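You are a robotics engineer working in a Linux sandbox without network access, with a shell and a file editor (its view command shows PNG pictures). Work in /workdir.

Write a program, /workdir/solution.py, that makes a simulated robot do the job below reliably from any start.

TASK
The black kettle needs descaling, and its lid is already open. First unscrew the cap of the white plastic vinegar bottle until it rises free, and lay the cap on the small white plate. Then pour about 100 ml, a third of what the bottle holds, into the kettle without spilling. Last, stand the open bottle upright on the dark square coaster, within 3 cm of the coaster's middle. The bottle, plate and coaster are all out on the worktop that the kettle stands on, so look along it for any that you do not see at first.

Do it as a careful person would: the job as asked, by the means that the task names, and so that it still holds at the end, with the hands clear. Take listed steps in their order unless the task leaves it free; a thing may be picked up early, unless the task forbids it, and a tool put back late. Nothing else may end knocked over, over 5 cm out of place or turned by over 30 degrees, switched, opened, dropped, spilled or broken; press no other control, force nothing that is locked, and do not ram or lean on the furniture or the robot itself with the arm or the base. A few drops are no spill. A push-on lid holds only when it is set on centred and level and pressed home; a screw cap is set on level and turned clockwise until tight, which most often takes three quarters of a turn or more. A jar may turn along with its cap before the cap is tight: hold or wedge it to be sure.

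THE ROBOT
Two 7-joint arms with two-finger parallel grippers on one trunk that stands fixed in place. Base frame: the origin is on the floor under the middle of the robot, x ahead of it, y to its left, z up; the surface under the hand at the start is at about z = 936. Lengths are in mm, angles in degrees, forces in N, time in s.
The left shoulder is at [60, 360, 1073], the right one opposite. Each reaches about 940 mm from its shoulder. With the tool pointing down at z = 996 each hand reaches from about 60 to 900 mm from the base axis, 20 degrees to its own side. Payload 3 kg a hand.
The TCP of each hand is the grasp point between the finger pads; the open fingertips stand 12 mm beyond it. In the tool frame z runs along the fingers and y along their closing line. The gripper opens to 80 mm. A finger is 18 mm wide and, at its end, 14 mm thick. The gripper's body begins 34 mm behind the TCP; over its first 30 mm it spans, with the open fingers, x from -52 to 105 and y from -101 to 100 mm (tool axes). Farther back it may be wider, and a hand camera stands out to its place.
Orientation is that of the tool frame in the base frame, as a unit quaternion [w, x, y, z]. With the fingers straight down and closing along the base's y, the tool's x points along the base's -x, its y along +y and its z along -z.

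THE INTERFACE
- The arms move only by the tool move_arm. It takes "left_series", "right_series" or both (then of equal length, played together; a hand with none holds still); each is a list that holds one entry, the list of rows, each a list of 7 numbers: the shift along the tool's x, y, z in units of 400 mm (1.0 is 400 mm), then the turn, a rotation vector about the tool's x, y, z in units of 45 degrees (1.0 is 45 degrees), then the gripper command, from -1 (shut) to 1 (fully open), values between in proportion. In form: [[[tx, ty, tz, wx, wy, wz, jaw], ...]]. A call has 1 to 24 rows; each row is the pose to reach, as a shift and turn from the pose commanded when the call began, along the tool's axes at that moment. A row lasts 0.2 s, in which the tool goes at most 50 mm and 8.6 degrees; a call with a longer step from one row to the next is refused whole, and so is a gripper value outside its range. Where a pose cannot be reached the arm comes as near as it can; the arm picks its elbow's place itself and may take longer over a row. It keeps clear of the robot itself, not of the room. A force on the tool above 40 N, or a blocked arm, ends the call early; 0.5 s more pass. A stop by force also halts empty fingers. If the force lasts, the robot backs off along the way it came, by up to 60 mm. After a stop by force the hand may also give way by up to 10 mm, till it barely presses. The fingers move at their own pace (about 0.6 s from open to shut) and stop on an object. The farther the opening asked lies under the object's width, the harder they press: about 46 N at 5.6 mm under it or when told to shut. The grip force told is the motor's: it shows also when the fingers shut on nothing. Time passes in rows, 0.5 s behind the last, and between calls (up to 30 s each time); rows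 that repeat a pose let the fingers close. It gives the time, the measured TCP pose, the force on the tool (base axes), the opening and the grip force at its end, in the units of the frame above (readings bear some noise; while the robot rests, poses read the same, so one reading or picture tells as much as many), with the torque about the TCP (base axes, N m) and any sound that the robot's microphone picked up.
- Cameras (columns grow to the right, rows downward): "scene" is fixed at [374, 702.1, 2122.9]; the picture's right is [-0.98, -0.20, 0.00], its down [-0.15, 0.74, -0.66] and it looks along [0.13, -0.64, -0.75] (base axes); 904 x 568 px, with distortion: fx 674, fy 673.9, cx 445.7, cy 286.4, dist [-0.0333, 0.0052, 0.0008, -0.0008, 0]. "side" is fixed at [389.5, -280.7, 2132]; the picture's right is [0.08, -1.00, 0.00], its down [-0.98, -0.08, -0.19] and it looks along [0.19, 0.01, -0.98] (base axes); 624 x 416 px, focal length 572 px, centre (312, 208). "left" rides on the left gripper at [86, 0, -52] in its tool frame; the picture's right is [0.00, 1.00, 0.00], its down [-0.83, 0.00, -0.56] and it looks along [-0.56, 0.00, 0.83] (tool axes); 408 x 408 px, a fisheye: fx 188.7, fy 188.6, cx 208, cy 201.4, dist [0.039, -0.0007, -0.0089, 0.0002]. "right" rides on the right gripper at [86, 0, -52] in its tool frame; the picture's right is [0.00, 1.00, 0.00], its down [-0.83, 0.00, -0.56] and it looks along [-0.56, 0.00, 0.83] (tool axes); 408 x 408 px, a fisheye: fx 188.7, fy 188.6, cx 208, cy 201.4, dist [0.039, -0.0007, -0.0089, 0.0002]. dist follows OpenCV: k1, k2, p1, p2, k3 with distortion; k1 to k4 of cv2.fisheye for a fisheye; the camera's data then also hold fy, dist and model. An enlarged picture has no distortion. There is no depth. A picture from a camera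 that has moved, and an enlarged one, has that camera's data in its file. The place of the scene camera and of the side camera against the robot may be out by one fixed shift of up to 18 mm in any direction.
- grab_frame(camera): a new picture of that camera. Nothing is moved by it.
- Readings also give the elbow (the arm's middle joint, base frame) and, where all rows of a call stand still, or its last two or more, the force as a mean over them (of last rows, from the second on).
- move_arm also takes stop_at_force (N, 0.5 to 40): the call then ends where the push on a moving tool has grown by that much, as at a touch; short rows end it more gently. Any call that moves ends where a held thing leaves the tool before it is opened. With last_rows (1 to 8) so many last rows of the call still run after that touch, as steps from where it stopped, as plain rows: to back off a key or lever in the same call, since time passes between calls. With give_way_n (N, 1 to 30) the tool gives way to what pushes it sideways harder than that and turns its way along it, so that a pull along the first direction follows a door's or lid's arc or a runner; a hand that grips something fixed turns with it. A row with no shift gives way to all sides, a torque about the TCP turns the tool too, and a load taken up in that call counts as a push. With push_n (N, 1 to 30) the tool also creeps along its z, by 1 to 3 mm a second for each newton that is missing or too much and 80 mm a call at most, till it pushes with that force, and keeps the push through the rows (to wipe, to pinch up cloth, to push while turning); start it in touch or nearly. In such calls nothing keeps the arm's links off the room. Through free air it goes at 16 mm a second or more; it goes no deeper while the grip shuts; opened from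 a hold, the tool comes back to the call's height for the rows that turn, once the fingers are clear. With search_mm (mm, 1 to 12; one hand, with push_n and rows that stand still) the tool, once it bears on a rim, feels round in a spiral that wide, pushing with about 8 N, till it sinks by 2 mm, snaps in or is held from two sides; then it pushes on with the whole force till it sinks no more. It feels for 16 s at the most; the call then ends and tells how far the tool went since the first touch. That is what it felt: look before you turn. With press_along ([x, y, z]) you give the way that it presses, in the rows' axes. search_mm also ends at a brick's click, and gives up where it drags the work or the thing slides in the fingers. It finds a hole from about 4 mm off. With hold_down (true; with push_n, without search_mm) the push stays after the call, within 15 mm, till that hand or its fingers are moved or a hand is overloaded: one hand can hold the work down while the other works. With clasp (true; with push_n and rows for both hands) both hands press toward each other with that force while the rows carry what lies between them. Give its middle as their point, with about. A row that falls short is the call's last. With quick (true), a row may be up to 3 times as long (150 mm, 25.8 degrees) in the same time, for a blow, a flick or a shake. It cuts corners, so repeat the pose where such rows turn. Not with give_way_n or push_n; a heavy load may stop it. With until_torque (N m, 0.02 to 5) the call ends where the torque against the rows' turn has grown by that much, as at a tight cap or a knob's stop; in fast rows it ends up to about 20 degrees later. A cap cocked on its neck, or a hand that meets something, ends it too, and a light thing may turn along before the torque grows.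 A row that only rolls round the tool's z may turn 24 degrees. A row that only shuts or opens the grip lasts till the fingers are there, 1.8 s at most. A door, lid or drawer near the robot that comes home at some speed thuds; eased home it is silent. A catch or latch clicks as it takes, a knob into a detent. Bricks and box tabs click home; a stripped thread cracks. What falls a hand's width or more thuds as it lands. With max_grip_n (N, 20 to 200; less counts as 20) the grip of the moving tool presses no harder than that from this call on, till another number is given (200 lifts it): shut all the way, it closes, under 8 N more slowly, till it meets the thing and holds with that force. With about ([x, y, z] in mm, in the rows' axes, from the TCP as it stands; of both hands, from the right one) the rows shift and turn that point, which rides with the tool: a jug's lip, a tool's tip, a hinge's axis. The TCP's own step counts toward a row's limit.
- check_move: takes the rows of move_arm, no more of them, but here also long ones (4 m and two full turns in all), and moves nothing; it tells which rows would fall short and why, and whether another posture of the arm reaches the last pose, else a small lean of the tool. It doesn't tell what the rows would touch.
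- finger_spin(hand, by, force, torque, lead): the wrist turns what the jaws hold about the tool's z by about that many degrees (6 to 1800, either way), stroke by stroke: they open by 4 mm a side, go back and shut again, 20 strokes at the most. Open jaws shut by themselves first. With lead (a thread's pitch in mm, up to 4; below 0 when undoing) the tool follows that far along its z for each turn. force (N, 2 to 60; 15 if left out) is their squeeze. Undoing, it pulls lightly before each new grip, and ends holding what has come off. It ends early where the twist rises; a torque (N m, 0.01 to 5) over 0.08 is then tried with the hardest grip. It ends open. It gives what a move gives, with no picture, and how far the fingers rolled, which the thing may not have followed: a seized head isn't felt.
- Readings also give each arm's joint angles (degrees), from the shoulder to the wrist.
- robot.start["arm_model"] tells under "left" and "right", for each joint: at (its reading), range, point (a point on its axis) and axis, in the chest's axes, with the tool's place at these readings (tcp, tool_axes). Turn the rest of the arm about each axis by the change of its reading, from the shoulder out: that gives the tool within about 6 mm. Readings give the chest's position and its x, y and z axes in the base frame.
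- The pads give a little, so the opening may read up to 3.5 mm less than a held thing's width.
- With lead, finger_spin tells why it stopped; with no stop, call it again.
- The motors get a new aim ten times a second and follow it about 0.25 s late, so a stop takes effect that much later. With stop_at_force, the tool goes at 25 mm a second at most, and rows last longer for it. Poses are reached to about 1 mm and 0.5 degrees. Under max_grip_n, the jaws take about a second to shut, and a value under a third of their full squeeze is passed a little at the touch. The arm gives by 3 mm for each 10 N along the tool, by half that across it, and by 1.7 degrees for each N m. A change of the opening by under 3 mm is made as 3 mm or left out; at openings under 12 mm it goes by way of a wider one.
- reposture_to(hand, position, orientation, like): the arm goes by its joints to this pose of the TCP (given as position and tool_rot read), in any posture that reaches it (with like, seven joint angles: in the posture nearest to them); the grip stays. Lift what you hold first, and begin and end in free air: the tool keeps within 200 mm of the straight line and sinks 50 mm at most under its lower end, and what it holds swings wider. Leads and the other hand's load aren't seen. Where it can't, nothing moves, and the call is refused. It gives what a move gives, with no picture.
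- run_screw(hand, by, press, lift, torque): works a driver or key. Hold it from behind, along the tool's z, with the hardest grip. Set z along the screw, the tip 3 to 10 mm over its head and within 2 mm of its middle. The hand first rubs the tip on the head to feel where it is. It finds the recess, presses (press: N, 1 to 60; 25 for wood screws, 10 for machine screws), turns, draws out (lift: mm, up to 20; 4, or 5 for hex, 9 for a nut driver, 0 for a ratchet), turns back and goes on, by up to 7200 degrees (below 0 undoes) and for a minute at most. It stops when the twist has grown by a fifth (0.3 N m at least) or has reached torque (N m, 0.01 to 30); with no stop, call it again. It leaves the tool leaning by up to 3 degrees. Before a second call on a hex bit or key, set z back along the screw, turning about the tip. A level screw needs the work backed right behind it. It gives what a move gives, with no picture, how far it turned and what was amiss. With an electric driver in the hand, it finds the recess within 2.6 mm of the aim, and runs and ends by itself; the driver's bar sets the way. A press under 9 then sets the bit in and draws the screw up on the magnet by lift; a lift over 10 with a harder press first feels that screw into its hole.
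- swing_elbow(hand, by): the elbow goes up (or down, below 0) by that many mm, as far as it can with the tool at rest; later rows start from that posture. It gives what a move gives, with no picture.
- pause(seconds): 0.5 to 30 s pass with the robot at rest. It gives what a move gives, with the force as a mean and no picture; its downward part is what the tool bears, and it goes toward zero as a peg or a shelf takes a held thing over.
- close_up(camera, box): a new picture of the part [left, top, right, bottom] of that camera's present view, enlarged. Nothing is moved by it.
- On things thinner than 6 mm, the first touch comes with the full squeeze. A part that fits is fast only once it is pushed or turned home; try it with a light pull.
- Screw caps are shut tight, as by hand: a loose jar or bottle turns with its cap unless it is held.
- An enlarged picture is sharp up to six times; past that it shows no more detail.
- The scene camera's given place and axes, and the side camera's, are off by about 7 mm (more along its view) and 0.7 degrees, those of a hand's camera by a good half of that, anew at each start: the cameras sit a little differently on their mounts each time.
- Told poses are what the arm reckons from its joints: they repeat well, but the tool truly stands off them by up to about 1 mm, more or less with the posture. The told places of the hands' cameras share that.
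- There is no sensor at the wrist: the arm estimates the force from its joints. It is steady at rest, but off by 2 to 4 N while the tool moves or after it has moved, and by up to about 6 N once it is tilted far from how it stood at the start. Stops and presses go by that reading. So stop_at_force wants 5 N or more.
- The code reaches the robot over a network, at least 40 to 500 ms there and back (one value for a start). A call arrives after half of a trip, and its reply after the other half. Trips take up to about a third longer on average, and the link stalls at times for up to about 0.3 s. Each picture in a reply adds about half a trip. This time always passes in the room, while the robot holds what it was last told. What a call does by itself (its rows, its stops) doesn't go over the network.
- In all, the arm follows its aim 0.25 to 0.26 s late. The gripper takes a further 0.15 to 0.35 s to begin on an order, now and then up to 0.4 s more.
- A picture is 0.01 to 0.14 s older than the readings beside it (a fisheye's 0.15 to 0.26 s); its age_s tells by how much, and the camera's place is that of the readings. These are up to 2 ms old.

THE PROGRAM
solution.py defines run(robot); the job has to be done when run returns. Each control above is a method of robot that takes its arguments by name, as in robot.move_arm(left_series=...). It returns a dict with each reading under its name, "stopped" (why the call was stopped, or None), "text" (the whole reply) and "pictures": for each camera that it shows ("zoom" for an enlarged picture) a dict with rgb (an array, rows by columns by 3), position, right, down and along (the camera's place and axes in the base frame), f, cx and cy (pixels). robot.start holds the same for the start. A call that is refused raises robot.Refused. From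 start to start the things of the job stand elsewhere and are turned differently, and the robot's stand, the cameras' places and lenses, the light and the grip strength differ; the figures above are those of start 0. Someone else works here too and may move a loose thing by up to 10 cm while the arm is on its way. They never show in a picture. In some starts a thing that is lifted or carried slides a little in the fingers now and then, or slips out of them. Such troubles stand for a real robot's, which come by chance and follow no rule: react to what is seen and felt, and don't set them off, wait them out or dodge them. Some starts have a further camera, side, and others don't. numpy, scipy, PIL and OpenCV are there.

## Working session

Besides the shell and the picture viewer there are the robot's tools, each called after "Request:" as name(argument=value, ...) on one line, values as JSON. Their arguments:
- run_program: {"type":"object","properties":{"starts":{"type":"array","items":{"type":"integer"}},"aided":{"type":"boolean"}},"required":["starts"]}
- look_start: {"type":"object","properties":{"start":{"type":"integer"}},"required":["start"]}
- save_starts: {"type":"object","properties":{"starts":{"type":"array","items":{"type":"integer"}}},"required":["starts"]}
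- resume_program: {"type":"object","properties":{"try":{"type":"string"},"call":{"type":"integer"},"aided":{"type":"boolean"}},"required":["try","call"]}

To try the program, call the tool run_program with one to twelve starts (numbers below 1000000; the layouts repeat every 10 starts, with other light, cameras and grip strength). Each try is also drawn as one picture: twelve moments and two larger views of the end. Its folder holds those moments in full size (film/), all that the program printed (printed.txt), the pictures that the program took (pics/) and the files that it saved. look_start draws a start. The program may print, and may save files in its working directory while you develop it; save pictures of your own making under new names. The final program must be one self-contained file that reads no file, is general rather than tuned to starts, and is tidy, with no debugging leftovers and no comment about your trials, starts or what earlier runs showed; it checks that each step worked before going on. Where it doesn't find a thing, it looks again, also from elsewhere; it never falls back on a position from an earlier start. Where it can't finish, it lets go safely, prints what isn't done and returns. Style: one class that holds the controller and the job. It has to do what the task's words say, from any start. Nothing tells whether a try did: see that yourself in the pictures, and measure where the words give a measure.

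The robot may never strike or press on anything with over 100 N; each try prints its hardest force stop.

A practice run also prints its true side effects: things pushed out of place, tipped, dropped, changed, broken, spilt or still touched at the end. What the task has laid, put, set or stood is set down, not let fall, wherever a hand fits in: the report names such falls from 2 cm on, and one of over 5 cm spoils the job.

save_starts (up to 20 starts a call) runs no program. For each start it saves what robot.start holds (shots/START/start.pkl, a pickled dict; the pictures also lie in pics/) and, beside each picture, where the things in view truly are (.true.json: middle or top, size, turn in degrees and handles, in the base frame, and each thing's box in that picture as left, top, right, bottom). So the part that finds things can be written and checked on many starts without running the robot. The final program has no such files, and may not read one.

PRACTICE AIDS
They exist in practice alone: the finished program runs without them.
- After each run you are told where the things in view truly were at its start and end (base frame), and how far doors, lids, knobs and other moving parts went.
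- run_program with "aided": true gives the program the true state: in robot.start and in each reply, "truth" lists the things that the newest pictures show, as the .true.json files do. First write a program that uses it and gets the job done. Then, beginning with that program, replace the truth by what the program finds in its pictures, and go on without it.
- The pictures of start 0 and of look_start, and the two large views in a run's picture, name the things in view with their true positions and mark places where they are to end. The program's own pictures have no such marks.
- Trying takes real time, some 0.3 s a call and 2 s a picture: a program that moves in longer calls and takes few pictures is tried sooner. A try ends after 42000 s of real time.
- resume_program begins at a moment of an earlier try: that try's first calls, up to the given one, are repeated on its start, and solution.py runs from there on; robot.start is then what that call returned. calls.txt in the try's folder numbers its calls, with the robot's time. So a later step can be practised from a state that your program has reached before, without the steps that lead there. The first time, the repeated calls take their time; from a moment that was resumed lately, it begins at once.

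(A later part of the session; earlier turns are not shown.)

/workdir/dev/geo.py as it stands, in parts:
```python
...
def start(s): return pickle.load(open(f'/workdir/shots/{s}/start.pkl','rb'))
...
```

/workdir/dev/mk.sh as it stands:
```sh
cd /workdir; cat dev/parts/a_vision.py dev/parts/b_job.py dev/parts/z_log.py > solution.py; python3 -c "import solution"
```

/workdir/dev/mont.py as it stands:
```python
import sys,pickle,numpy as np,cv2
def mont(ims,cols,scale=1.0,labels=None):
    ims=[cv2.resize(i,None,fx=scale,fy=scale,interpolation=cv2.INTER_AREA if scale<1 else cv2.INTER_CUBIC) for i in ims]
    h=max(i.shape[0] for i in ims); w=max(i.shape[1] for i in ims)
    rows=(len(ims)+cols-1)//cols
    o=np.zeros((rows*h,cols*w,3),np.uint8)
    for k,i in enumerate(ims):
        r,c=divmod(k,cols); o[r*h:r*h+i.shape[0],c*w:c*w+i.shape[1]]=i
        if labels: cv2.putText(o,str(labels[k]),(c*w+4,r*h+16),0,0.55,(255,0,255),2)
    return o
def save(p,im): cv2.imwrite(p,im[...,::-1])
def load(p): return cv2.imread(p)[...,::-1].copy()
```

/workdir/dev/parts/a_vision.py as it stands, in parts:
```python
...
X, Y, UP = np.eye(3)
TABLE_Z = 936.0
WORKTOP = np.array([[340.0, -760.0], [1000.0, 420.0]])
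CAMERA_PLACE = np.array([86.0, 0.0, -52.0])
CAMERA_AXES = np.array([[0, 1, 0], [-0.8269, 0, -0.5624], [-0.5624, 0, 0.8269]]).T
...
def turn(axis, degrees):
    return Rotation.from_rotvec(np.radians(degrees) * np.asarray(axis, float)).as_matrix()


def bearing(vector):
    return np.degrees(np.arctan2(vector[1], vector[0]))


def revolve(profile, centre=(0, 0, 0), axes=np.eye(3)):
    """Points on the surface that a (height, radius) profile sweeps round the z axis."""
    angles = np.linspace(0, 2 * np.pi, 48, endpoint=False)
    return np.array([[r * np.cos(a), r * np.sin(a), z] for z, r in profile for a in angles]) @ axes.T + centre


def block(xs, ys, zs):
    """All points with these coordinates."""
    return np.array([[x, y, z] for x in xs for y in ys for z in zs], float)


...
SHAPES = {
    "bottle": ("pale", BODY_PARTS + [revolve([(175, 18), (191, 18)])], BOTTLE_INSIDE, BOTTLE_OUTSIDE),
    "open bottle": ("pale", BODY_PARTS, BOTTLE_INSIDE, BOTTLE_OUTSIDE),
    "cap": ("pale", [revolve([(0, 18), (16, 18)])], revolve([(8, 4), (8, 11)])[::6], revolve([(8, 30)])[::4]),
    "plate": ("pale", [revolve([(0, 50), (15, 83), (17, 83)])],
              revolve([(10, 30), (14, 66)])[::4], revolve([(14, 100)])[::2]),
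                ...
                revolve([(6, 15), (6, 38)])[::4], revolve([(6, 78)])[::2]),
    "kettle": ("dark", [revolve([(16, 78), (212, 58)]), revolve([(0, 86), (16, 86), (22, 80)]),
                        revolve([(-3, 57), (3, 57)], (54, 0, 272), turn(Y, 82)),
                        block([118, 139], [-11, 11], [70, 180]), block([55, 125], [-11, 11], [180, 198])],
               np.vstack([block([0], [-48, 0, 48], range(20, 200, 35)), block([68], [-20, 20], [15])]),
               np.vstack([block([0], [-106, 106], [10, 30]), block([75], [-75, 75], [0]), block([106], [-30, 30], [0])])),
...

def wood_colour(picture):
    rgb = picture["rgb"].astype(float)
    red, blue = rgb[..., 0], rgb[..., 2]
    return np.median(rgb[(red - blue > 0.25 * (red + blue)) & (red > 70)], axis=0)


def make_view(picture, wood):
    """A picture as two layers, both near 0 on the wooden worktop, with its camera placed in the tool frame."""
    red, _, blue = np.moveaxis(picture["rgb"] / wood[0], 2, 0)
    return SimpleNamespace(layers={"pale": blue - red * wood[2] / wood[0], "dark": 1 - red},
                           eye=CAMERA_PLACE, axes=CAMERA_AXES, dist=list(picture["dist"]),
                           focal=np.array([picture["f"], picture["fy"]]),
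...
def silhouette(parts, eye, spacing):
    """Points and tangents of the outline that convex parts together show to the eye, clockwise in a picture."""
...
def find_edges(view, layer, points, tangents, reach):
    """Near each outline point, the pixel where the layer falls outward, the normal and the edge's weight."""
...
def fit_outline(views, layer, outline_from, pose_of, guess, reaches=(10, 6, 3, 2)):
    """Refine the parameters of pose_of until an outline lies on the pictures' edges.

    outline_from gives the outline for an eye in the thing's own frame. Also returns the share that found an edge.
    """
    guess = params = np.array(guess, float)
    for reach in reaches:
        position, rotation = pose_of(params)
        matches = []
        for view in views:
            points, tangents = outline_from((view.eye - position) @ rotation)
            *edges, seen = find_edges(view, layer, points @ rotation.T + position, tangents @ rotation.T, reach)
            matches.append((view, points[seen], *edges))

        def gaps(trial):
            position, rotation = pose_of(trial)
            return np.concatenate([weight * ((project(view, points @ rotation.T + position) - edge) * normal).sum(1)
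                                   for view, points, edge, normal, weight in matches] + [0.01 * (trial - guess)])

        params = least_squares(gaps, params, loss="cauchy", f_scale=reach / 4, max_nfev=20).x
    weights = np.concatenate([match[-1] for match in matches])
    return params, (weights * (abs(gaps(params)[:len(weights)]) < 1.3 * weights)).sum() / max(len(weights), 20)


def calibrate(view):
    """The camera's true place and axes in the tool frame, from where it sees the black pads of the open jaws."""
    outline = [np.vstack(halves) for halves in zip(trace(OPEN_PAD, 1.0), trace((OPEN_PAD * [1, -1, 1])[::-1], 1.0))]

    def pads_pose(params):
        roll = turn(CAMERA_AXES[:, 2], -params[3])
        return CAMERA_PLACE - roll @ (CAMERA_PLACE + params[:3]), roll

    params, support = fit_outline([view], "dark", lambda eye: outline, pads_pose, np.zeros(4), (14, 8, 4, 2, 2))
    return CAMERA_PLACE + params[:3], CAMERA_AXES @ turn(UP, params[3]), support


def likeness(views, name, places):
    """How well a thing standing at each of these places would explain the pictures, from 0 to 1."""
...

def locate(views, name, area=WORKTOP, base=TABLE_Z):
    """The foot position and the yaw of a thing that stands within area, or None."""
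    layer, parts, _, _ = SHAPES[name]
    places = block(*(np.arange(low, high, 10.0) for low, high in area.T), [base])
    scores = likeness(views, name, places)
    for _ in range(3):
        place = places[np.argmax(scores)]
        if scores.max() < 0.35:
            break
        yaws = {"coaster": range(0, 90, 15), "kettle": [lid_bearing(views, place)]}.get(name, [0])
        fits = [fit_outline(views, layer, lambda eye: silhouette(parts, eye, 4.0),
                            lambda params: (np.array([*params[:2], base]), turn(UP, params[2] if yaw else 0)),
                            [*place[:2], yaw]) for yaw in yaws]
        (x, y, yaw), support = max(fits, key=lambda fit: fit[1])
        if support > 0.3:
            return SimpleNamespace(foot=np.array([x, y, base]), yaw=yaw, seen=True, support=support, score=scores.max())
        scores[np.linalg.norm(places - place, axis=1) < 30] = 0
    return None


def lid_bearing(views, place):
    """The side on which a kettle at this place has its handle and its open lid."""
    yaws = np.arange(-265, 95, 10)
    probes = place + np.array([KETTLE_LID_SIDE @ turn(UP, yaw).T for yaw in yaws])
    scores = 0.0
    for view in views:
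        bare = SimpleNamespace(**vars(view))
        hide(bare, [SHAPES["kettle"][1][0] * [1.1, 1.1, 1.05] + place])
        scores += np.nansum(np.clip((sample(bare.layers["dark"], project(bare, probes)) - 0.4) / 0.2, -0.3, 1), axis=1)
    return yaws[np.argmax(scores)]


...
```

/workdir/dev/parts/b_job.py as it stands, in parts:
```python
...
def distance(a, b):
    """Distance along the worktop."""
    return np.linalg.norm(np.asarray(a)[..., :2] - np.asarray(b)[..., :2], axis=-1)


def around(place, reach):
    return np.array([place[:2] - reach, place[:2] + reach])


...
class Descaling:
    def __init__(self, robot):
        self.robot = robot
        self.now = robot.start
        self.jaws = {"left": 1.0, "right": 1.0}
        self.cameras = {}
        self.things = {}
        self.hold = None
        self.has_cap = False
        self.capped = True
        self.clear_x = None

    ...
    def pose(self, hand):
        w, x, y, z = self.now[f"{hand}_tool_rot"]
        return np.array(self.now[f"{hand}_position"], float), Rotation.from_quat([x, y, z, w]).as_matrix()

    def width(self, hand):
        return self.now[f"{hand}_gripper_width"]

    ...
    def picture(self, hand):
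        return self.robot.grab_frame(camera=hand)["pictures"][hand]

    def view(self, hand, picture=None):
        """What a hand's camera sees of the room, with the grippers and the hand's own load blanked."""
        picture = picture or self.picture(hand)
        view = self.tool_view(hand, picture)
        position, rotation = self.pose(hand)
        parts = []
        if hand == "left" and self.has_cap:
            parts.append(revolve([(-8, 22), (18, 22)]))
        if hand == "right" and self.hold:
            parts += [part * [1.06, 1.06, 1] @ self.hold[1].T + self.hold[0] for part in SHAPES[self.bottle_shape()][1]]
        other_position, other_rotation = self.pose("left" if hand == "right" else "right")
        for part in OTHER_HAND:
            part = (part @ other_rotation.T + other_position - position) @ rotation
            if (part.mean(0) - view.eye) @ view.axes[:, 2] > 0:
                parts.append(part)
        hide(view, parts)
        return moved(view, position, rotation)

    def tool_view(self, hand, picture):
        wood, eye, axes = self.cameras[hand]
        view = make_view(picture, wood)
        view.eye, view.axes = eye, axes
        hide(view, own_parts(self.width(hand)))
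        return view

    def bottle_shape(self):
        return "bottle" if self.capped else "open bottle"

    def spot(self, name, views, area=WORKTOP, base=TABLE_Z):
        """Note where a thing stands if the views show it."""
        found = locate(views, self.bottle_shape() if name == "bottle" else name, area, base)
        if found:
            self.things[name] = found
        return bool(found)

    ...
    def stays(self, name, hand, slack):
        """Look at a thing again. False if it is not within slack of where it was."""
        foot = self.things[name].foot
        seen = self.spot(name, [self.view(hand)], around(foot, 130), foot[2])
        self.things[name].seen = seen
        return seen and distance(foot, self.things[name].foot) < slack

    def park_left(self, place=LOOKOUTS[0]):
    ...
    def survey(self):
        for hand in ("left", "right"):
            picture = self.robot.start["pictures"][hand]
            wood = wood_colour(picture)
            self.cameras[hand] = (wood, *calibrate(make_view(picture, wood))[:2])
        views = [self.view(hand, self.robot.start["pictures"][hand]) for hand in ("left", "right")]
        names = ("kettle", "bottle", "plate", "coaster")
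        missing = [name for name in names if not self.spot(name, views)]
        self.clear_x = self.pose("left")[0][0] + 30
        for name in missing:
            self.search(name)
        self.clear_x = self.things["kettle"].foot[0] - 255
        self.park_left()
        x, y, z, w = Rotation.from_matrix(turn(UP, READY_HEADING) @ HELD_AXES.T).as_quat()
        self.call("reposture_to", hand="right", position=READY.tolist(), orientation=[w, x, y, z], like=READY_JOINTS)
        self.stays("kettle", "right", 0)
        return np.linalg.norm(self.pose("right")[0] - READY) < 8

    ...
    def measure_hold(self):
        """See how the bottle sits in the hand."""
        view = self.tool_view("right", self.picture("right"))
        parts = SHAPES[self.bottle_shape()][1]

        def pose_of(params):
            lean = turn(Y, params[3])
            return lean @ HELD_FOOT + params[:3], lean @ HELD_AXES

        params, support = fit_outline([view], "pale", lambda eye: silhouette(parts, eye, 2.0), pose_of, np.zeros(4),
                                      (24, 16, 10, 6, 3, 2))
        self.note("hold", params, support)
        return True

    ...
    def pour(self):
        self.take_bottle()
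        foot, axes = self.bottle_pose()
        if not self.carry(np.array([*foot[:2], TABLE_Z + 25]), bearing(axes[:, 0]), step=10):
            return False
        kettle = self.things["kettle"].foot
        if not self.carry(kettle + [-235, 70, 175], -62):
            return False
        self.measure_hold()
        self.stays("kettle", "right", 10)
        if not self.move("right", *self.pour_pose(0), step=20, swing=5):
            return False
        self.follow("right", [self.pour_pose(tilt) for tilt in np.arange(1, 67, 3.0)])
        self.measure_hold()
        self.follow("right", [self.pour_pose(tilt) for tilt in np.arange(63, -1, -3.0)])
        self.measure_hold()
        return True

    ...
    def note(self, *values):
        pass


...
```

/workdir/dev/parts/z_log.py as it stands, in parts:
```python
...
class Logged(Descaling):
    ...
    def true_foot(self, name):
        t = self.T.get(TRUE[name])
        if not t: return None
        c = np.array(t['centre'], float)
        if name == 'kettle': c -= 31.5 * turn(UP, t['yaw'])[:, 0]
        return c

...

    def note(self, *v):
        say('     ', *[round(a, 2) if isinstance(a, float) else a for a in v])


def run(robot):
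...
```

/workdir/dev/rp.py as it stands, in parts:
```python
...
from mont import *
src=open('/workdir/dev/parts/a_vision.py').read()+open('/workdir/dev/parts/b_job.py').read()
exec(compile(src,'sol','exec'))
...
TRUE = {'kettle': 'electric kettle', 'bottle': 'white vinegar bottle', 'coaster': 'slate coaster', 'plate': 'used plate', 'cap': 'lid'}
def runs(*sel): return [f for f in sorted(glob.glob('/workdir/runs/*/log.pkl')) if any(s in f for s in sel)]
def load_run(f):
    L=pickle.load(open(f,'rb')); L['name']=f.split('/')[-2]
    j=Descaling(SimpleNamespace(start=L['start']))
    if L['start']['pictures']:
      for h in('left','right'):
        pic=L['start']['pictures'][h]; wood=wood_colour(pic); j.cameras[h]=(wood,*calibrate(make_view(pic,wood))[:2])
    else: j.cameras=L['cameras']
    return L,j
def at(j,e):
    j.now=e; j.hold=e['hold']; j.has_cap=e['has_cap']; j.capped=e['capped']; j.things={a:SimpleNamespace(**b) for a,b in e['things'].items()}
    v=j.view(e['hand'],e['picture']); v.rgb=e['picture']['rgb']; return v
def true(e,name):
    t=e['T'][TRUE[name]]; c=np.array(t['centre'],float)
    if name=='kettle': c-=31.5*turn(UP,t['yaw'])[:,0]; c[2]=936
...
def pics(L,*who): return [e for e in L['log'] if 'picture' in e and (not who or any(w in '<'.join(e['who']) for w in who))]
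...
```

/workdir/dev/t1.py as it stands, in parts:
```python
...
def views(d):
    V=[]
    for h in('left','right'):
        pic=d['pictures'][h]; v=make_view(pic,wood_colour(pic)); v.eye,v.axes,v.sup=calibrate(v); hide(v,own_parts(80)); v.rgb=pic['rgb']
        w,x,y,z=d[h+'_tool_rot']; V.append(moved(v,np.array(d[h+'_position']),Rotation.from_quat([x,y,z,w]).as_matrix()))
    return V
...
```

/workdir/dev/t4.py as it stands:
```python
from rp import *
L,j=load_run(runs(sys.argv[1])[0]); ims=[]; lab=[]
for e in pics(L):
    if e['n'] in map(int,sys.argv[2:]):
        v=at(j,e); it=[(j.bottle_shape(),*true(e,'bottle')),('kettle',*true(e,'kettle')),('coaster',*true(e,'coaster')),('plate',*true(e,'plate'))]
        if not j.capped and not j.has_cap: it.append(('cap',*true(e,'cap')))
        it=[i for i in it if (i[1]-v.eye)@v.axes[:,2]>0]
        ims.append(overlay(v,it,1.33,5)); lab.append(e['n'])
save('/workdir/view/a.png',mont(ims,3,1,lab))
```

View /workdir/view/a.png

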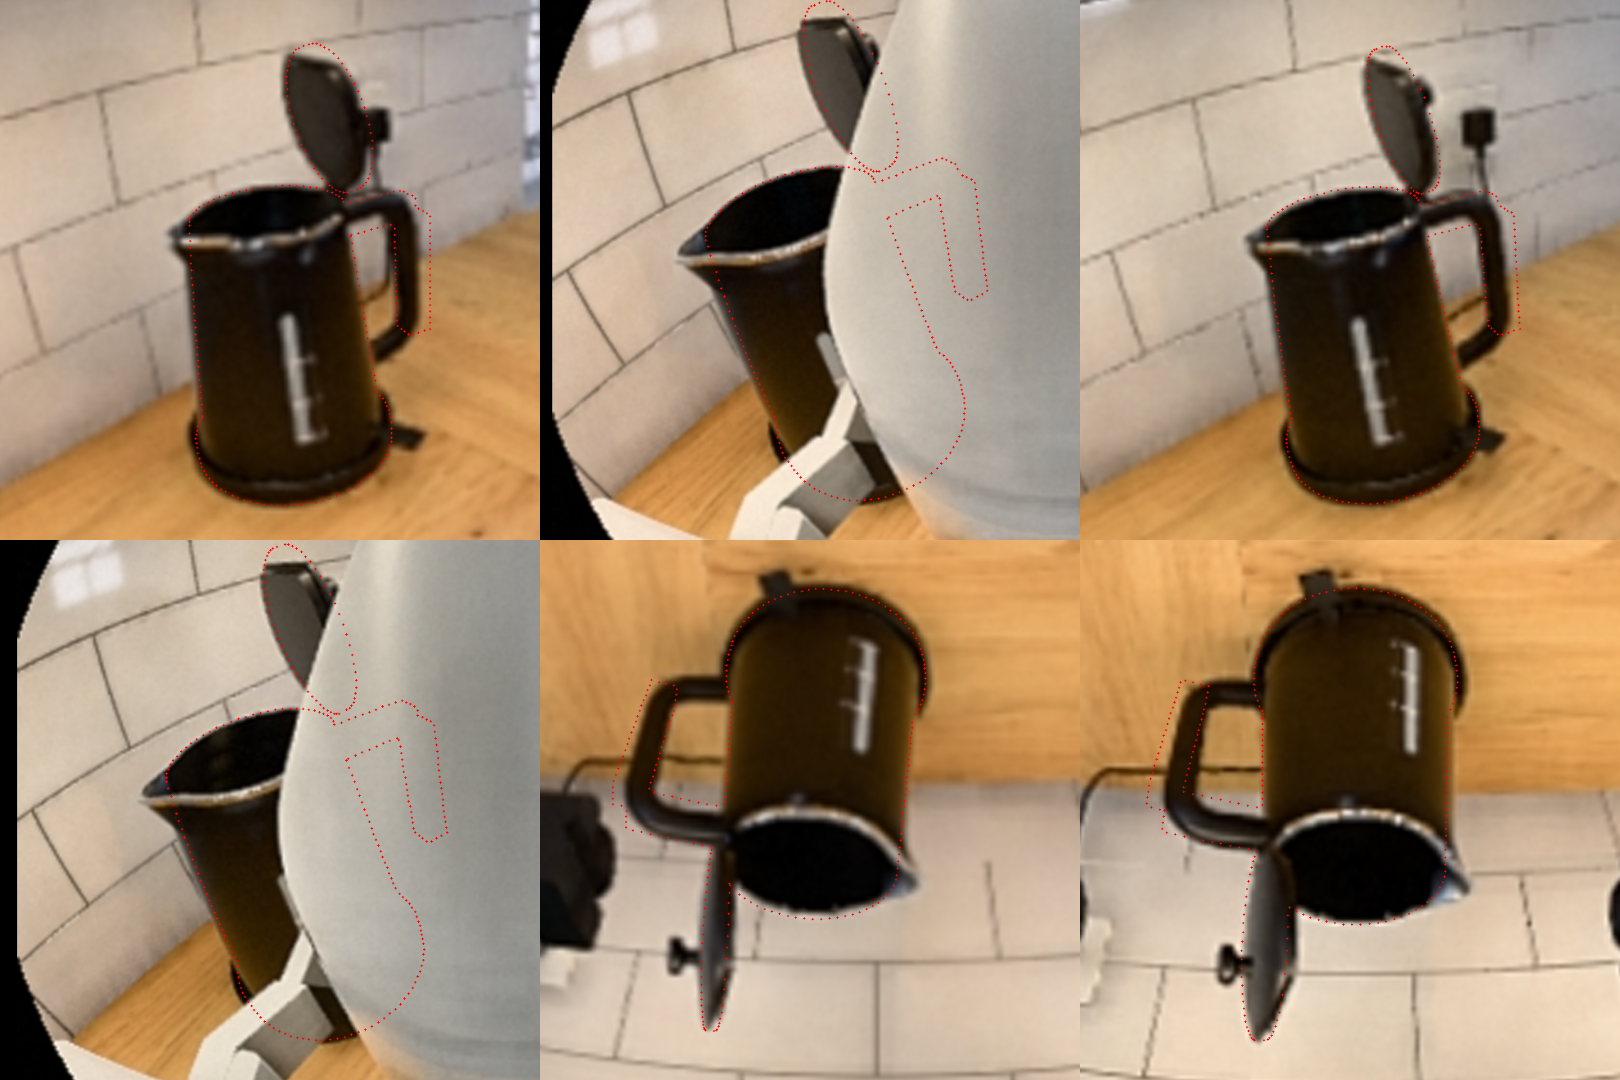

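```bash
cd /workdir/dev; python3 - <<'E'
p='parts/a_vision.py'; s=open(p).read()
a=s.index('    "kettle": ("dark"'); b=s.index('               np.vstack([block([0], [-48')
s=s[:a]+'''    "kettle": ("dark", [revolve([(16, 78), (212, 58)]), revolve([(0, 87), (16, 87)]),
                        np.array([[-77, 0, 212], [-54, 18, 212], [-54, -18, 212], [-60, 0, 188]]),
                        revolve([(-2, 56), (2, 56)], (53, 0, 271), turn(Y, 82)),
                        revolve([(72, 9), (185, 9)], (126, 0, 0)), revolve([(55, 8), (118, 8)], (0, 0, 194), turn(Y, 90))],
'''+s[b:]
a=s.index('def locate('); b=s.index('def lid_bearing')
s=s[:a]+'''def refine(views, name, foot, yaw):
    """Fit a standing thing's place, and its yaw if it shows one, from a close guess."""
    layer, parts, _, _ = SHAPES[name]
    turns = name in ("kettle", "coaster")
    (x, y, yaw), support = fit_outline(
        views, layer if turns or name == "plate" else None, lambda eye: silhouette(parts, eye, 3.0),
        lambda params: (np.array([*params[:2], foot[2]]), turn(UP, params[2] * turns)), [*foot[:2], yaw])
    return SimpleNamespace(foot=np.array([x, y, foot[2]]), yaw=yaw, support=support, seen=True)


def locate(views, name, area=WORKTOP, base=TABLE_Z):
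    """The foot position and the yaw of a thing that stands within area, or None."""
    places = block(*(np.arange(low, high, 10.0) for low, high in area.T), [base])
    scores = likeness(views, name, places)
    for _ in range(3):
        place = places[np.argmax(scores)]
        if scores.max() < 0.35:
            break
        yaws = range(0, 90, 15) if name == "coaster" else [lid_bearing(views, place) if name == "kettle" else 0]
        best = max((refine(views, name, place, yaw) for yaw in yaws), key=lambda fit: fit.support)
        if best.support > 0.35:
            best.score = scores.max()
            return best
        scores[np.linalg.norm(places - place, axis=1) < 30] = 0
    return None


'''+s[b:]
s=s.replace('''def wood_colour(picture):
    rgb = picture["rgb"].astype(float)
    red, blue = rgb[..., 0], rgb[..., 2]
    return np.median(rgb[(red - blue > 0.25 * (red + blue)) & (red > 70)], axis=0)


def make_view(picture, wood):
    """A picture as two layers, both near 0 on the wooden worktop, with its camera placed in the tool frame."""
    red, _, blue = np.moveaxis(picture["rgb"] / wood[0], 2, 0)
    return SimpleNamespace(layers={"pale": blue - red * wood[2] / wood[0], "dark": 1 - red},
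''','''def make_view(picture):
    """A picture as two layers, both near 0 on the wooden worktop, with its camera placed in the tool frame."""
    red, _, blue = np.moveaxis(picture["rgb"].astype(float), 2, 0)
    wood = (red - blue > 0.25 * (red + blue)) & (red > 70)
    wood_red, wood_blue = (np.median(red[wood]), np.median(blue[wood])) if wood.sum() > 2000 else (180.0, 80.0)
    return SimpleNamespace(layers={"pale": (blue - red * wood_blue / wood_red) / wood_red, "dark": 1 - red / wood_red},
''')
open(p,'w').write(s)
p='parts/b_job.py'; s=open(p).read()
s=s.replace('''        wood, eye, axes = self.cameras[hand]
        view = make_view(picture, wood)
        view.eye, view.axes = eye, axes
''','''        view = make_view(picture)
        view.eye, view.axes = self.cameras[hand]
''')
s=s.replace('''            picture = self.robot.start["pictures"][hand]
            wood = wood_colour(picture)
            self.cameras[hand] = (wood, *calibrate(make_view(picture, wood))[:2])
''','''            self.cameras[hand] = calibrate(make_view(self.robot.start["pictures"][hand]))[:2]
''')
s=s.replace('''        foot = self.things[name].foot
        seen = self.spot(name, [self.view(hand)], around(foot, 130), foot[2])
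        self.things[name].seen = seen
        return seen and distance(foot, self.things[name].foot) < slack
''','''        old, views = self.things[name], [self.view(hand)]
        new = refine(views, self.shape(name), old.foot, old.yaw)
        self.note("refine", name, new)
        if new.support > 0.55:
            self.things[name] = new
        elif not self.spot(name, views, around(old.foot, 130), old.foot[2]):
            old.seen = False
        return self.things[name].seen and distance(old.foot, self.things[name].foot) < slack
''')
s=s.replace('''    def bottle_shape(self):
        return "bottle" if self.capped else "open bottle"
''','''    def shape(self, name):
        return "open bottle" if name == "bottle" and not self.capped else name
''').replace('self.bottle_shape() if name == "bottle" else name','self.shape(name)').replace('self.bottle_shape()','self.shape("bottle")')
s=s.replace('fit_outline([view], "pale", lambda eye: silhouette(parts, eye, 2.0)','fit_outline([view], None, lambda eye: silhouette(parts, eye, 2.0)')
s=s.replace("kettle + [-235, 70, 175], -62","kettle + [-235, 70, 175], -70")
open(p,'w').write(s)
p='parts/z_log.py'; s=open(p).read()
s=s.replace("    def note(self, *v):\n","    def note(self, *v):\n        if v[0] == 'refine':\n            t = self.true_foot(v[1]); v = ('refine', v[1], v[2].foot, round(v[2].yaw), v[2].support, 'err', (v[2].foot - t)[:2] if t is not None else '')\n")
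open(p,'w').write(s)
p='rp.py'; s=open(p).read()
s=s.replace("wood=wood_colour(pic); j.cameras[h]=(wood,*calibrate(make_view(pic,wood))[:2])","j.cameras[h]=calibrate(make_view(pic))[:2]"); open(p,'w').write(s)
p='t1.py'; s=open(p).read(); s=s.replace("make_view(pic,wood_colour(pic))","make_view(pic)"); open(p,'w').write(s)
p='t4.py'; s=open(p).read(); s=s.replace("j.bottle_shape()","j.shape('bottle')"); open(p,'w').write(s)
E
cat > t7.py <<'E'
from rp import *
for f in runs(*sys.argv[1:]):
  L,j=load_run(f); print(L['name'])
  for e in pics(L):
    w='<'.join(e['who']); v=at(j,e)
    if 'measure_hold' in w:
        j.picture=lambda h:e['picture']; j.note=lambda *a:print('  ',e['n'],*a,'true',(e['T'][TRUE['bottle']]['centre']-j.pose('right')[0])@j.pose('right')[1]-[22,0,5]); j.measure_hold(); continue
    n='kettle' if 'survey' in w or 'pour' in w and 'close' not in w else 'bottle' if 'unscrew' in w or 'close_in' in w else 'plate' if 'lay_cap' in w else 'coaster'
    p,R=true(e,n); yaw=bearing(R[:,0]); o=[]
    for off in ([3,-3,0],[30,20,0],[-40,-50,0]):
        g=refine([v],j.shape(n),p+off,yaw+3); o+=[(g.foot-p)[:2],'%.2f'%g.support]
    g=locate([v],j.shape(n),around(p,130),p[2])
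    print('  ',e['n'],e['hand'][0],n,*o,'| loc',g and ((g.foot-p)[:2],round(g.score,2),round(g.support,2)))
E
python3 t7.py 009 | sed 's/np.float64//g; s/array//g'; python3 t1.py | cut -c1-190
```

```text
009_start20
   3 r kettle [1.4 2.1] 0.57 [1.5 2.1] 0.55 [-26.4 -39.4] 0.13 | loc (([1.4, 2.1]), (1.0), (0.57))
   6 r bottle [0.4 1.1] 0.83 [34.1 19.5] 0.07 [-49.3 -54. ] 0.25 | loc (([0.4, 1.1]), (1.0), (0.83))
   8 r bottle [-0.1  1.7] 0.73 [35.4 20.6] 0.07 [-41.9 -64.3] 0.21 | loc (([-0.1,  1.7]), (0.92), (0.75))
   10 r bottle [0.1 1.5] 0.58 [32.8 21.9] 0.09 [-39.9 -49.6] 0.14 | loc (([0.1, 1.5]), (0.93), (0.61))
   12 r bottle [-0.2  1.2] 0.67 [32.2 21.3] 0.08 [-39.9 -49.3] 0.15 | loc (([-0.2,  1.2]), (0.91), (0.64))
   15 hold [-0.9 -0.   1.2 -0.1] 0.5788904303245368 true [-0.5  0.8  1.3]
   18 hold [-0.5 -0.   1.2 -0.5] 0.5910153517246081 true [-0.6  1.   2.1]
   22 l bottle [ 0.2 -1.1] 0.66 [32.9 15.6] 0.13 [-44.4 -61.3] 0.09 | loc None
   28 l plate [0.3 1.4] 0.57 [14.5  8.5] 0.11 [-29.2 -38.1] 0.05 | loc (([0.4, 1.4]), (0.98), (0.58))
   30 l plate [-0.6  0.2] 0.68 [25.4 14.1] 0.09 [-37.6 -47.5] 0.03 | loc (([-0.6,  0.2]), (0.98), (0.7))
   32 l plate [-0.8  0. ] 0.53 [30.7 17. ] 0.07 [-37.1 -51. ] 0.01 | loc None
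   36 l plate [0.4 2.6] 0.70 [0.2 2.9] 0.58 [-12.1 -23.5] 0.07 | loc (([0.3, 2.3]), (0.98), (0.71))
   38 l plate [1.2 0.4] 0.77 [10.5  6. ] 0.28 [-31.3 -39. ] 0.04 | loc (([1.1, 0.6]), (0.99), (0.78))
   40 l plate [-0.5  0.3] 0.64 [25.6 14.5] 0.09 [-36.9 -48.8] 0.03 | loc (([-0.5,  0.4]), (0.98), (0.64))
   42 l plate [-0.7 -0.1] 0.64 [29.5 18. ] 0.06 [-42.3 -51.2] 0.01 | loc (([-0.7, -0.1]), (0.78), (0.58))
   47 l plate [-0.5  0.6] 0.48 [31.1 21.5] 0.05 [-36.9 -48.1] 0.06 | loc (([-0.5,  0.6]), (0.99), (0.47))
   52 hold [-0.9 -0.1  1.4 -0. ] 0.6071428571428571 true [-0.7 -0.1  1.5]
   53 r kettle [-1.6  4.4] 0.57 [-0.7  4.1] 0.38 [-21.6 -53.2] 0.20 | loc None
   56 hold [-0.8  0.1  1.  -0.7] 0.5885523413457142 true [-1.  -1.3  2.5]
   58 hold [-0.7 -0.1  1.3 -0.5] 0.5985860404310342 true [-0.6  0.4  2.2]
   59 l coaster [4.  3.4] 0.77 [5.7 4.3] 0.80 [180.9 -43.1] 0.00 | loc (([5.1, 3.1]), (1.0), (0.88))
   62 l coaster [5.3 1.1] 0.79 [4.7 1.4] 0.86 [6.1 1.5] 0.78 | loc (([5. , 1.2]), (1.0), (0.9))
   64 hold [-0.6 -0.   1.  -0.8] 0.7028985507246377 true [-0.1  0.8  2.1]
   69 r coaster [0.5 1.3] 0.52 [40.2 10.1] 0.17 [-47.  -50.1] 0.07 | loc (([0.6, 1.3]), (0.46), (0.58))
   71 r coaster [-0.6  1.7] 0.45 [45.8 11.5] 0.17 [-57.7 -57.7] 0.15 | loc None
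   72 l coaster [ 4.8 -0.3] 0.80 [ 5.1 -0.1] 0.94 [-61.6 -19.6] 0.37 | loc (([ 4.7, -0.3]), (0.53), (0.87))
009_start21
   3 r kettle [-2.   3.1] 0.57 [-2.1  3.1] 0.56 [-25.9 -47.3] 0.12 | loc (([-2.1,  3.1]), (1.0), (0.56))
   6 r bottle [-1.2  1.1] 0.84 [20.3 25.5] 0.09 [-40.5 -60.2] 0.31 | loc (([-1.2,  1.1]), (1.0), (0.82))
   8 r bottle [-1.4  1.2] 0.77 [31.9 26.7] 0.09 [-38.7 -61.5] 0.25 | loc (([-1.4,  1.2]), (0.92), (0.76))
   10 r bottle [-0.8  0.6] 0.65 [25.8 24.4] 0.07 [-34.2 -63.9] 0.15 | loc (([-0.8,  0.6]), (0.82), (0.65))
   12 r bottle [-1.2  0.6] 0.68 [34.6 21.3] 0.07 [-39.7 -57.3] 0.19 | loc (([-1.2,  0.6]), (0.87), (0.65))
   15 hold [-0.7 -0.   1.7 -0.8] 0.5733389473169082 true [-0.3 -0.3  1.7]
   18 hold [-0.8 -0.   2.  -0.4] 0.6257269482660198 true [ 0.1 -0.2  1.6]
   22 l bottle [ 0.6 -0.8] 0.61 [31. 19.] 0.16 [-43. -42.] 0.09 | loc None
   28 l plate [-0.9 -0.4] 0.59 [17.1 11.9] 0.10 [-26.4 -45.2] 0.03 | loc (([-0.9, -0.4]), (0.84), (0.58))
   30 l plate [-1.3  0. ] 0.51 [25.8 15.2] 0.06 [-33.1 -46.5] 0.03 | loc None
   34 l plate [-3.3  0.3] 0.53 [-2.6 -0.1] 0.61 [ -6.9 -11. ] 0.11 | loc (([-3.2,  0.2]), (0.89), (0.52))
   36 l plate [-1.5 -0. ] 0.61 [15.1 10. ] 0.08 [-25.7 -37.2] 0.05 | loc (([-1.4, -0.1]), (0.83), (0.62))
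   38 l plate [-1.4  0.4] 0.60 [24.1 15.1] 0.09 [-32.2 -43.7] 0.02 | loc None
   42 l plate [-1.  -0.4] 0.46 [-1.2 -0.5] 0.56 [ -8.2 -15.6] 0.09 | loc (([-1.7, -0.2]), (0.87), (0.6))
   44 l plate [-1.1  0.3] 0.71 [11.3  8.1] 0.12 [-29.7 -35.6] 0.04 | loc (([-0.9,  0.3]), (0.85), (0.7))
   46 l plate [-1.6 -0.3] 0.56 [27.2 16.7] 0.07 [-33.7 -45.5] 0.02 | loc None
   50 l plate [-2.6  1.3] 0.51 [-2.   0.4] 0.54 [-24.9 -35.1] 0.04 | loc (([-2. ,  0.5]), (0.88), (0.58))
   52 l plate [-1.4  0. ] 0.57 [11.8 10.6] 0.10 [-28.  -38.1] 0.04 | loc (([-1.4, -0. ]), (0.84), (0.62))
   54 l plate [-1.5  0.2] 0.49 [24.6 16. ] 0.07 [-37.1 -47.3] 0.03 | loc None
   56 l plate [-1.2  0.5] 0.68 [29.2 16.2] 0.05 [-38.3 -50.6] 0.01 | loc None
   61 l plate [-1.3  0.5] 0.55 [29.9 16.4] 0.06 [-38.1 -47.9] 0.05 | loc None
   66 hold [-0.9  0.   2.1 -0.2] 0.6286727995877102 true [-0.7 -0.7  1.2]
   67 r kettle [-3.8  3.8] 0.59 [-0.9 10.2] 0.22 [-12.7 -41.6] 0.17 | loc None
   70 hold [-1.   0.1  1.8 -0.6] 0.6088451677849481 true [-0.2 -0.7  1.6]
   72 hold [-1.1 -0.   1.9 -0.2] 0.6453900709219859 true [-0.1 -0.3  1.1]
   73 l coaster [2.5 0.4] 0.72 [ 2.3 -0.1] 0.58 [-34.6 -52.9] 0.19 | loc (([2.4, 0.6]), (0.98), (0.79))
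   76 l coaster [ 1.3 -1.2] 0.78 [ 1.2 -1.1] 0.71 [-35.7 -52. ] 0.22 | loc (([ 1.2, -1.1]), (1.0), (0.8))
   78 hold [-0.8  0.   1.4 -0.9] 0.7497716455839694 true [-0.2  0.2  2. ]
   83 r coaster [0.  0.5] 0.59 [13.8 18.7] 0.24 [-42.8 -55. ] 0.16 | loc (([0. , 0.5]), (0.45), (0.51))
   85 r coaster [-0.2 -0.1] 0.42 [15.8 21.3] 0.13 [-49.4 -66.4] 0.23 | loc (([-25.7,  18.8]), (0.36), (0.42))
   86 l coaster [ 3.8 -1.2] 0.91 [ 3.7 -1.2] 0.87 [-40. -50.] 0.00 | loc None
 0 0.80 0.77 | k  [-4.8  0.9] -101 0.94 0.50 | b  [-2.2  1.7]    0 0.97 0.86 | c  [-3.2  1.1]   12 0.63 0.56 | p  [-4.9  0. ]    0 0.90 0.78 0.5s
 1 0.87 0.72 | k    [0.1 2.9] -105 1.00 0.67 | b  [-4.1  1. ]    0 1.00 0.63 | c  [-2.1  0.2]   53 1.00 0.74 | p  [-2.4 -2.2]    0 0.81 0.65 0.5s
 2 0.81 0.76 | k  [-2.9 -1.8] -102 1.00 0.53 | b  [-1.9 -0.9]    0 1.00 0.73 | c  [-3.2 -1.1]   42 1.00 0.55 | p  [-4.7 -1.5]    0 0.68 0.47 0.5s
 3 0.91 0.84 | k    [4.7 2.4] -103 0.99 0.56 | b    [2.2 2.7]    0 0.98 0.69 | c  [-0.7  2.1]   45 1.00 0.57 | p  [-1.2 -0.1]    0 0.84 0.65 0.5s
 4 0.80 0.80 | k  [-4.6  0.3] -106 0.99 0.60 | b  [-2.9 -1.6]    0 0.98 0.74 | c  [-2.6 -2.5]  104 1.00 0.66 | p  [-2.2 -3. ]    0 0.88 0.66 0.5s
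 5 0.81 0.88 | k  [-6.7  2.6] -109 1.00 0.53 | b  [-15.  -2.]    0 0.99 0.52 | c  [-8.3 -2.4]  -39 0.98 0.56 | p  [-5.8 -2.7]    0 1.00 0.51 0.5s
 6 0.88 0.73 | k  [-0.9  2.2] -104 0.98 0.68 | b  [-0.5 -0.4]    0 1.00 0.79 | c  [ 1.1 -0.5]   82 1.00 0.76 | p  [-0.4 -0.4]    0 1.00 0.72 0.5s
 7 0.83 0.79 | k  [ 1.9 -0.7] -103 1.00 0.51 | b  [ 5.3 -3.1]    0 1.00 0.71 | c  [-1.2  0. ]   -9 0.99 0.55 | p  [-1.2 -0.8]    0 1.00 0.54 0.5s
 8 0.87 0.76 | k  [ 1.4 -1.9] -107 0.97 0.72 | b  [ 0.3 -2.2]    0 1.00 0.71 | c  [ 0.4 -3.1]   53 1.00 0.83 | p  [ 1.3 -4.5]    0 0.86 0.73 0.5s
 9 0.84 0.82 | k  [-2.4  7.2] -103 0.93 0.57 | b  [-1.5  5.3]    0 1.00 0.58 | c  [-1.2  8.1]   37 0.99 0.60 | p    [2.7 0.8]    0 0.99 0.48 0.5s
10 0.79 0.85 | k  [-0.3  1.4] -102 0.98 0.58 | b  [ 0.4 -0.4]    0 0.97 0.65 | c  [-3.3  0.3]   12 1.00 0.63 | p  [-4.5 -0.3]    0 0.97 0.70 0.5s
11 0.74 0.74 | k  [ 1.1 -2.2] -104 0.99 0.60 | b  [ 0.6 -1.7]    0 1.00 0.77 | c  [ 0.6 -1.1]   53 1.00 0.83 | p  [-0.5 -3.5]    0 0.81 0.62 0.5s
12 0.73 0.84 | k  [ 8.5 -4.2] -104 0.97 0.54 | b    [2.7 0.6]    0 0.98 0.62 | c  [ 1.6 -0. ]   42 1.00 0.60 | p  [ 2.5 -1.7]    0 0.66 0.50 0.5s
13 0.80 0.77 | k  [ 0.5 -0. ] -104 0.97 0.62 | b  [ 0.7 -0.3]    0 0.96 0.73 | c  [ 0.2 -0.8]   45 1.00 0.81 | p  [ 0.8 -2.5]    0 0.85 0.61 0.5s
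14 0.80 0.94 | k  [ 1.1 -2.1] -111 1.00 0.49 | b  [-0.1 -1.6]    0 1.00 0.58 | c    [11. -7.]   13 0.88 0.45 | p  [ 5.6 -3.5]    0 0.87 0.50 0.5s
15 0.82 0.84 | k  [-3.  -2.1]  -99 0.96 0.54 | b    [4.5 0.2]    0 1.00 0.75 | c    [0.  0.3]   53 1.00 0.73 | p  [-1.1 -0.7]    0 1.00 0.73 0.5s
16 0.35 0.87 | k    [0.2 4.1] -102 0.95 0.58 | b    [0.7 3.4]    0 1.00 0.73 | c    [-1.  4.]   -7 1.00 0.84 | p  [-6.1  4.4]    0 1.00 0.54 0.5s
17 0.85 0.89 | k    [3.1 4.1] -103 0.89 0.47 | b  [-0.5  4.6]    0 1.00 0.76 | c  [-2.2  4.1]   -9 1.00 0.77 | p  [-1.4  2.1]    0 1.00 0.58 0.5s
18 0.77 0.83 | k  [ 0.5 -3.2] -103 1.00 0.60 | b  [ 1.4 -2. ]    0 0.99 0.71 | c  [ 0.2 -2. ]  -36 1.00 0.70 | p  [-0.1 -2.1]    0 0.83 0.61 0.5s
19 0.81 0.81 | k  [-2.  -2.1] -106 0.88 0.48 | b  [ 0.4 -4.5]    0 1.00 0.61 | c  [-0.3 -3.1]   37 1.00 0.62 | p  [-1.  -2.4]    0 1.00 0.55 0.5s
```

```bash
cd /workdir/dev; python3 - <<'E'
p='parts/a_vision.py'; s=open(p).read()
s=s.replace('''    return SimpleNamespace(layers={"pale": (blue - red * wood_blue / wood_red) / wood_red, "dark": 1 - red / wood_red},
''','''    pale = (blue - red * wood_blue / wood_red) / (0.6 * red + 0.4 * wood_red)
    return SimpleNamespace(layers={"pale": pale, "dark": 1 - red / wood_red},
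''')
s=s.replace('[revolve([(0, 50), (15, 83), (17, 83)])]','[revolve([(0, 50), (15, 83), (17, 83)]) * [1.024, 0.976, 1]]')
s=s.replace('''            *edges, seen = find_edges(view, layer, points @ rotation.T + position, tangents @ rotation.T, reach)
            matches.append((view, points[seen], *edges))
''','''            placed = points @ rotation.T + position
            zoom = max(1.0, view.focal[0] / np.median(np.linalg.norm(placed - view.eye, axis=1)))
            edge, normal, weight, seen = find_edges(view, layer, placed, tangents @ rotation.T, round(reach * zoom))
            matches.append((view, points[seen], edge, normal / zoom, weight))
''')
s=s.replace("np.zeros(4), (14, 8, 4, 2, 2))","np.zeros(4), (8, 5, 3, 2, 1))")
s=s.replace('''    turns = name in ("kettle", "coaster")''','''    turns = name in ("kettle", "coaster", "plate")''').replace('layer if turns or name == "plate" else None','layer if turns else None')
s=s.replace('''        yaws = range(0, 90, 15) if name == "coaster" else [lid_bearing(views, place) if name == "kettle" else 0]
''','''        yaws = [lid_bearing(views, place)] if name == "kettle" else {"coaster": range(0, 90, 15), "plate": [0, 90]}.get(name, [0])
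''')
s=s.replace('''    def gaps(trial)''','''    def gaps(trial)''')
open(p,'w').write(s)
p='parts/b_job.py'; s=open(p).read()
s=s.replace("(24, 16, 10, 6, 3, 2))","(10, 6, 4, 3, 2))")
s=s.replace('''        view.eye, view.axes = self.cameras[hand]
''','''        if self.width(hand) > 79:
            self.cameras[hand] = max(self.cameras[hand], calibrate(view), key=lambda mount: mount[2])
        view.eye, view.axes, _ = self.cameras[hand]
''')
s=s.replace('''        for hand in ("left", "right"):
            self.cameras[hand] = calibrate(make_view(self.robot.start["pictures"][hand]))[:2]
''','')
s=s.replace("self.cameras = {}",'self.cameras = {hand: (CAMERA_PLACE, CAMERA_AXES, 0.3) for hand in ("left", "right")}')
open(p,'w').write(s)
p='rp.py'; s=open(p).read(); s=s.replace("calibrate(make_view(pic))[:2]","calibrate(make_view(pic))"); open(p,'w').write(s)
E
cat > t8.py <<'E'
from rp import *
import geo
for f in runs(*sys.argv[1:]):
  L,j=load_run(f); print(L['name'])
  for h in('left','right'):
    print(h,*['%s %.2f'%(c[0]-CAMERA_PLACE,c[2]) for c in [j.cameras[h]]+[calibrate(make_view(e['picture'])) for e in pics(L) if e['hand']==h and e[h+'_gripper_width']>79]])
for s in range(20):
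    print(s,*['%s %.2f'%(c[0]-CAMERA_PLACE,c[2]) for c in [calibrate(make_view(geo.start(s)['pictures'][h])) for h in('left','right')]],end='\n' if s%2 else ' || ')
E
python3 t8.py 009;  python3 t7.py 009_start21 | sed 's/np.float64//g; s/array//g'
```

```text
009_start20
left [-2.5  0.  -1.1] 0.79 [-2.6  0.  -0.9] 0.76 [-2.6 -0.  -1.1] 0.74 [-2.5  0.1 -1.1] 0.81 [-2.5  0.1 -1. ] 0.80
right [-1.2 -0.3 -0.1] 0.76 [-1.3 -0.3 -0.1] 0.82 [-1.3 -0.4 -0.1] 0.73 [-1.3 -0.4 -0.1] 0.82 [-1.3 -0.3 -0.1] 0.76 [-1.4 -0.4 -0. ] 0.81 [-1.2 -0.4 -0.2] 0.80 [-1.2 -0.4 -0.2] 0.84
009_start21
left [2.5 1.1 1.9] 0.79 [2.4 1.  2. ] 0.82 [2.8 1.1 1.8] 0.77 [2.8 1.  1.8] 0.78 [2.8 1.  1.8] 0.76
right [-0.5  1.9 -0.2] 0.79 [-0.5  1.9 -0.2] 0.88 [-0.7  2.  -0.3] 0.82 [-0.6  1.8 -0.1] 0.88 [-0.5  1.7 -0.1] 0.83 [-0.6  1.7 -0.1] 0.83 [-0.5  1.8 -0.1] 0.88 [-0.5  1.8 -0.2] 0.84
0 [-2.1  0.2 -0.3] 0.73 [-5.1  0.2 -2.7] 0.72 || 1 [-2.2 -0.4  6.9] 0.78 [-2.6 -3.9  0.1] 0.73
2 [-3.1  0.3 -0.5] 0.68 [3.  0.7 4.3] 0.71 || 3 [ 0.9 -0.6  3.7] 0.81 [ 1.7 -3.5 -2.6] 0.84
4 [ 3.3  0.9 -1.5] 0.70 [-0.9 -0.4  5.2] 0.82 || 5 [-0.6 -2.6 -2.9] 0.70 [ 2.3 -0.3 -0.5] 0.87
6 [ 2.4  2.9 -1.4] 0.83 [-1.3 -1.7 -4.5] 0.76 || 7 [2.9 1.4 1.9] 0.77 [ 3.9 -2.  -3.6] 0.72
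8 [-3.  -2.5  5.1] 0.76 [ 2.2 -6.5 -4.1] 0.76 || 9 [-0.9  0.5  1.3] 0.84 [ 5.5  0.2 -4.7] 0.78
10 [ 0.1 -0.8 -0.8] 0.80 [-3.9 -1.5  1.7] 0.84 || 11 [-4.   1.1  2.4] 0.80 [ 0.8  0.4 -4.2] 0.76
12 [ 4.1 -3.2 -2.1] 0.66 [ 3.5 -4.5 -0.3] 0.82 || 13 [-3.   1.1  5.5] 0.82 [  3.6   0.4 -10.1] 0.72
14 [2.7 3.  0. ] 0.77 [ 3.6  1.7 -0.8] 0.80 || 15 [-1.5 -1.1  2.1] 0.80 [-3.1  1.9 -0.8] 0.81
16 [3.8 0.9 3.8] 0.39 [-1.1 -1.2  0. ] 0.74 || 17 [-0.2 -1.6 -1.4] 0.80 [-1.7  1.4  0.8] 0.85
18 [-5.4  4.9  5.1] 0.72 [-1.9  1.9  8.1] 0.84 || 19 [ 5.1  1.5 -6. ] 0.78 [ 2.  -4.3 -6. ] 0.85
009_start21
   3 r kettle [-2.1  3.1] 0.57 [-2.1  3.2] 0.57 [-27.1 -46.8] 0.12 | loc (([-2.3,  3.2]), (1.0), (0.57))
   6 r bottle [-1.2  0.9] 0.84 [20.6 25.6] 0.10 [-40.9 -59.6] 0.26 | loc (([-1.2,  0.9]), (1.0), (0.85))
   8 r bottle [-1.3  1.2] 0.80 [31.8 26.7] 0.09 [-38.9 -61.3] 0.28 | loc (([-1.3,  1.2]), (0.96), (0.8))
   10 r bottle [-0.8  0.5] 0.63 [31.7 26.4] 0.08 [-31.7 -68.4] 0.28 | loc (([-0.8,  0.5]), (0.82), (0.65))
   12 r bottle [-1.1  0.5] 0.79 [35.5 21.4] 0.09 [-40.7 -59. ] 0.25 | loc (([-1.1,  0.5]), (0.89), (0.78))
   15 hold [-0.2 -0.   1.9 -1. ] 0.8376841062366741 true [-0.3 -0.3  1.7]
   18 hold [-0.4  0.   2.3 -0.5] 0.8832440352937861 true [ 0.1 -0.2  1.6]
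   22 l bottle [ 0.5 -0.9] 0.59 [31.4 18.6] 0.16 [-42.8 -38.1] 0.10 | loc None
   28 l plate [-0.1 -0.7] 0.49 [-0.4  1.5] 0.39 [-37.7 -46.8] 0.01 | loc (([-0.3, -0.5]), (0.82), (0.51))
   30 l plate [ 0.5 -1.3] 0.31 [28.6 22.1] 0.01 [-35.8 -48. ] 0.01 | loc (([ 0.8, -2. ]), (0.78), (0.38))
   34 l plate [-1.4 -1.3] 0.56 [-0.5 -0.6] 0.52 [ 0.9 -0.6] 0.51 | loc (([-1.4, -1.3]), (0.88), (0.6))
   36 l plate [-0.2 -0.3] 0.55 [-0.5  0.9] 0.46 [-37.4 -44.1] 0.03 | loc (([-0.3, -0.2]), (0.81), (0.52))
   38 l plate [ 0.2 -0.6] 0.33 [19.5 16. ] 0.02 [-36.6 -44. ] 0.01 | loc (([ 0.5, -1.5]), (0.79), (0.45))
   42 l plate [ 0.3 -1.6] 0.61 [ 1.  -1.5] 0.58 [-0.9 -2.6] 0.17 | loc (([-0.7,  1.4]), (0.87), (0.54))
   44 l plate [-1.1  0. ] 0.47 [-1.1  1.4] 0.54 [-37.4 -41.5] 0.02 | loc (([-0.9, -0. ]), (0.82), (0.47))
   46 l plate [ 0.5 -2.2] 0.34 [30.6 20.4] 0.04 [-36.7 -45.7] 0.02 | loc (([ 0.3, -2.2]), (0.78), (0.38))
   50 l plate [-0.4 -0.8] 0.55 [0.2 0.1] 0.49 [-28.1 -41.9] 0.03 | loc (([-0.5, -0.9]), (0.87), (0.55))
   52 l plate [-0.2 -0.8] 0.45 [-0.4  0.6] 0.44 [-37.4 -44.6] 0.02 | loc (([-0.2, -0.8]), (0.82), (0.45))
   54 l plate [ 0.1 -1.1] 0.34 [28.5 19.8] 0.03 [-36.5 -44.8] 0.01 | loc (([ 0.3, -1.7]), (0.78), (0.43))
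   56 l plate [ 0.6 -1.2] 0.33 [6.1 7.3] 0.06 [-19.  -22.8] 0.03 | loc (([-3.6, -0.3]), (0.69), (0.45))
   61 l plate [ 0.1 -0.9] 0.38 [16.9 14. ] 0.03 [-35.7 -48.2] 0.04 | loc (([ 0.4, -1.1]), (0.82), (0.4))
   66 hold [-0.8  0.   2.1 -0.3] 0.9060060533924 true [-0.7 -0.7  1.2]
   67 r kettle [-4.1  3.9] 0.60 [-0.8 10.5] 0.22 [-14.2 -39. ] 0.18 | loc None
   70 hold [-0.7  0.1  1.8 -0.6] 0.8787583728560665 true [-0.2 -0.7  1.6]
   72 hold [-0.9 -0.   2.1 -0.2] 0.8987025585441866 true [-0.1 -0.3  1.1]
   73 l coaster [2.6 0.5] 0.73 [2.6 0.5] 0.73 [-33.  -51.5] 0.18 | loc (([2.6, 0.4]), (0.98), (0.72))
   76 l coaster [ 1.4 -1.3] 0.77 [ 1.4 -1.1] 0.75 [-35.5 -52.1] 0.20 | loc (([ 1.4, -1.3]), (1.0), (0.77))
   78 hold [-0.6  0.   1.5 -1. ] 0.8913043478260869 true [-0.2  0.2  2. ]
   83 r coaster [0.  0.4] 0.57 [13.8 18.6] 0.23 [-42.9 -55. ] 0.15 | loc (([0. , 0.4]), (0.45), (0.54))
   85 r coaster [-0.2 -0.3] 0.36 [16.8 22.9] 0.11 [-48.7 -67.4] 0.28 | loc (([-20.6,  14.9]), (0.36), (0.43))
   86 l coaster [ 3.8 -1.1] 0.85 [ 3.9 -1.2] 0.91 [-40. -50.] 0.00 | loc None
```

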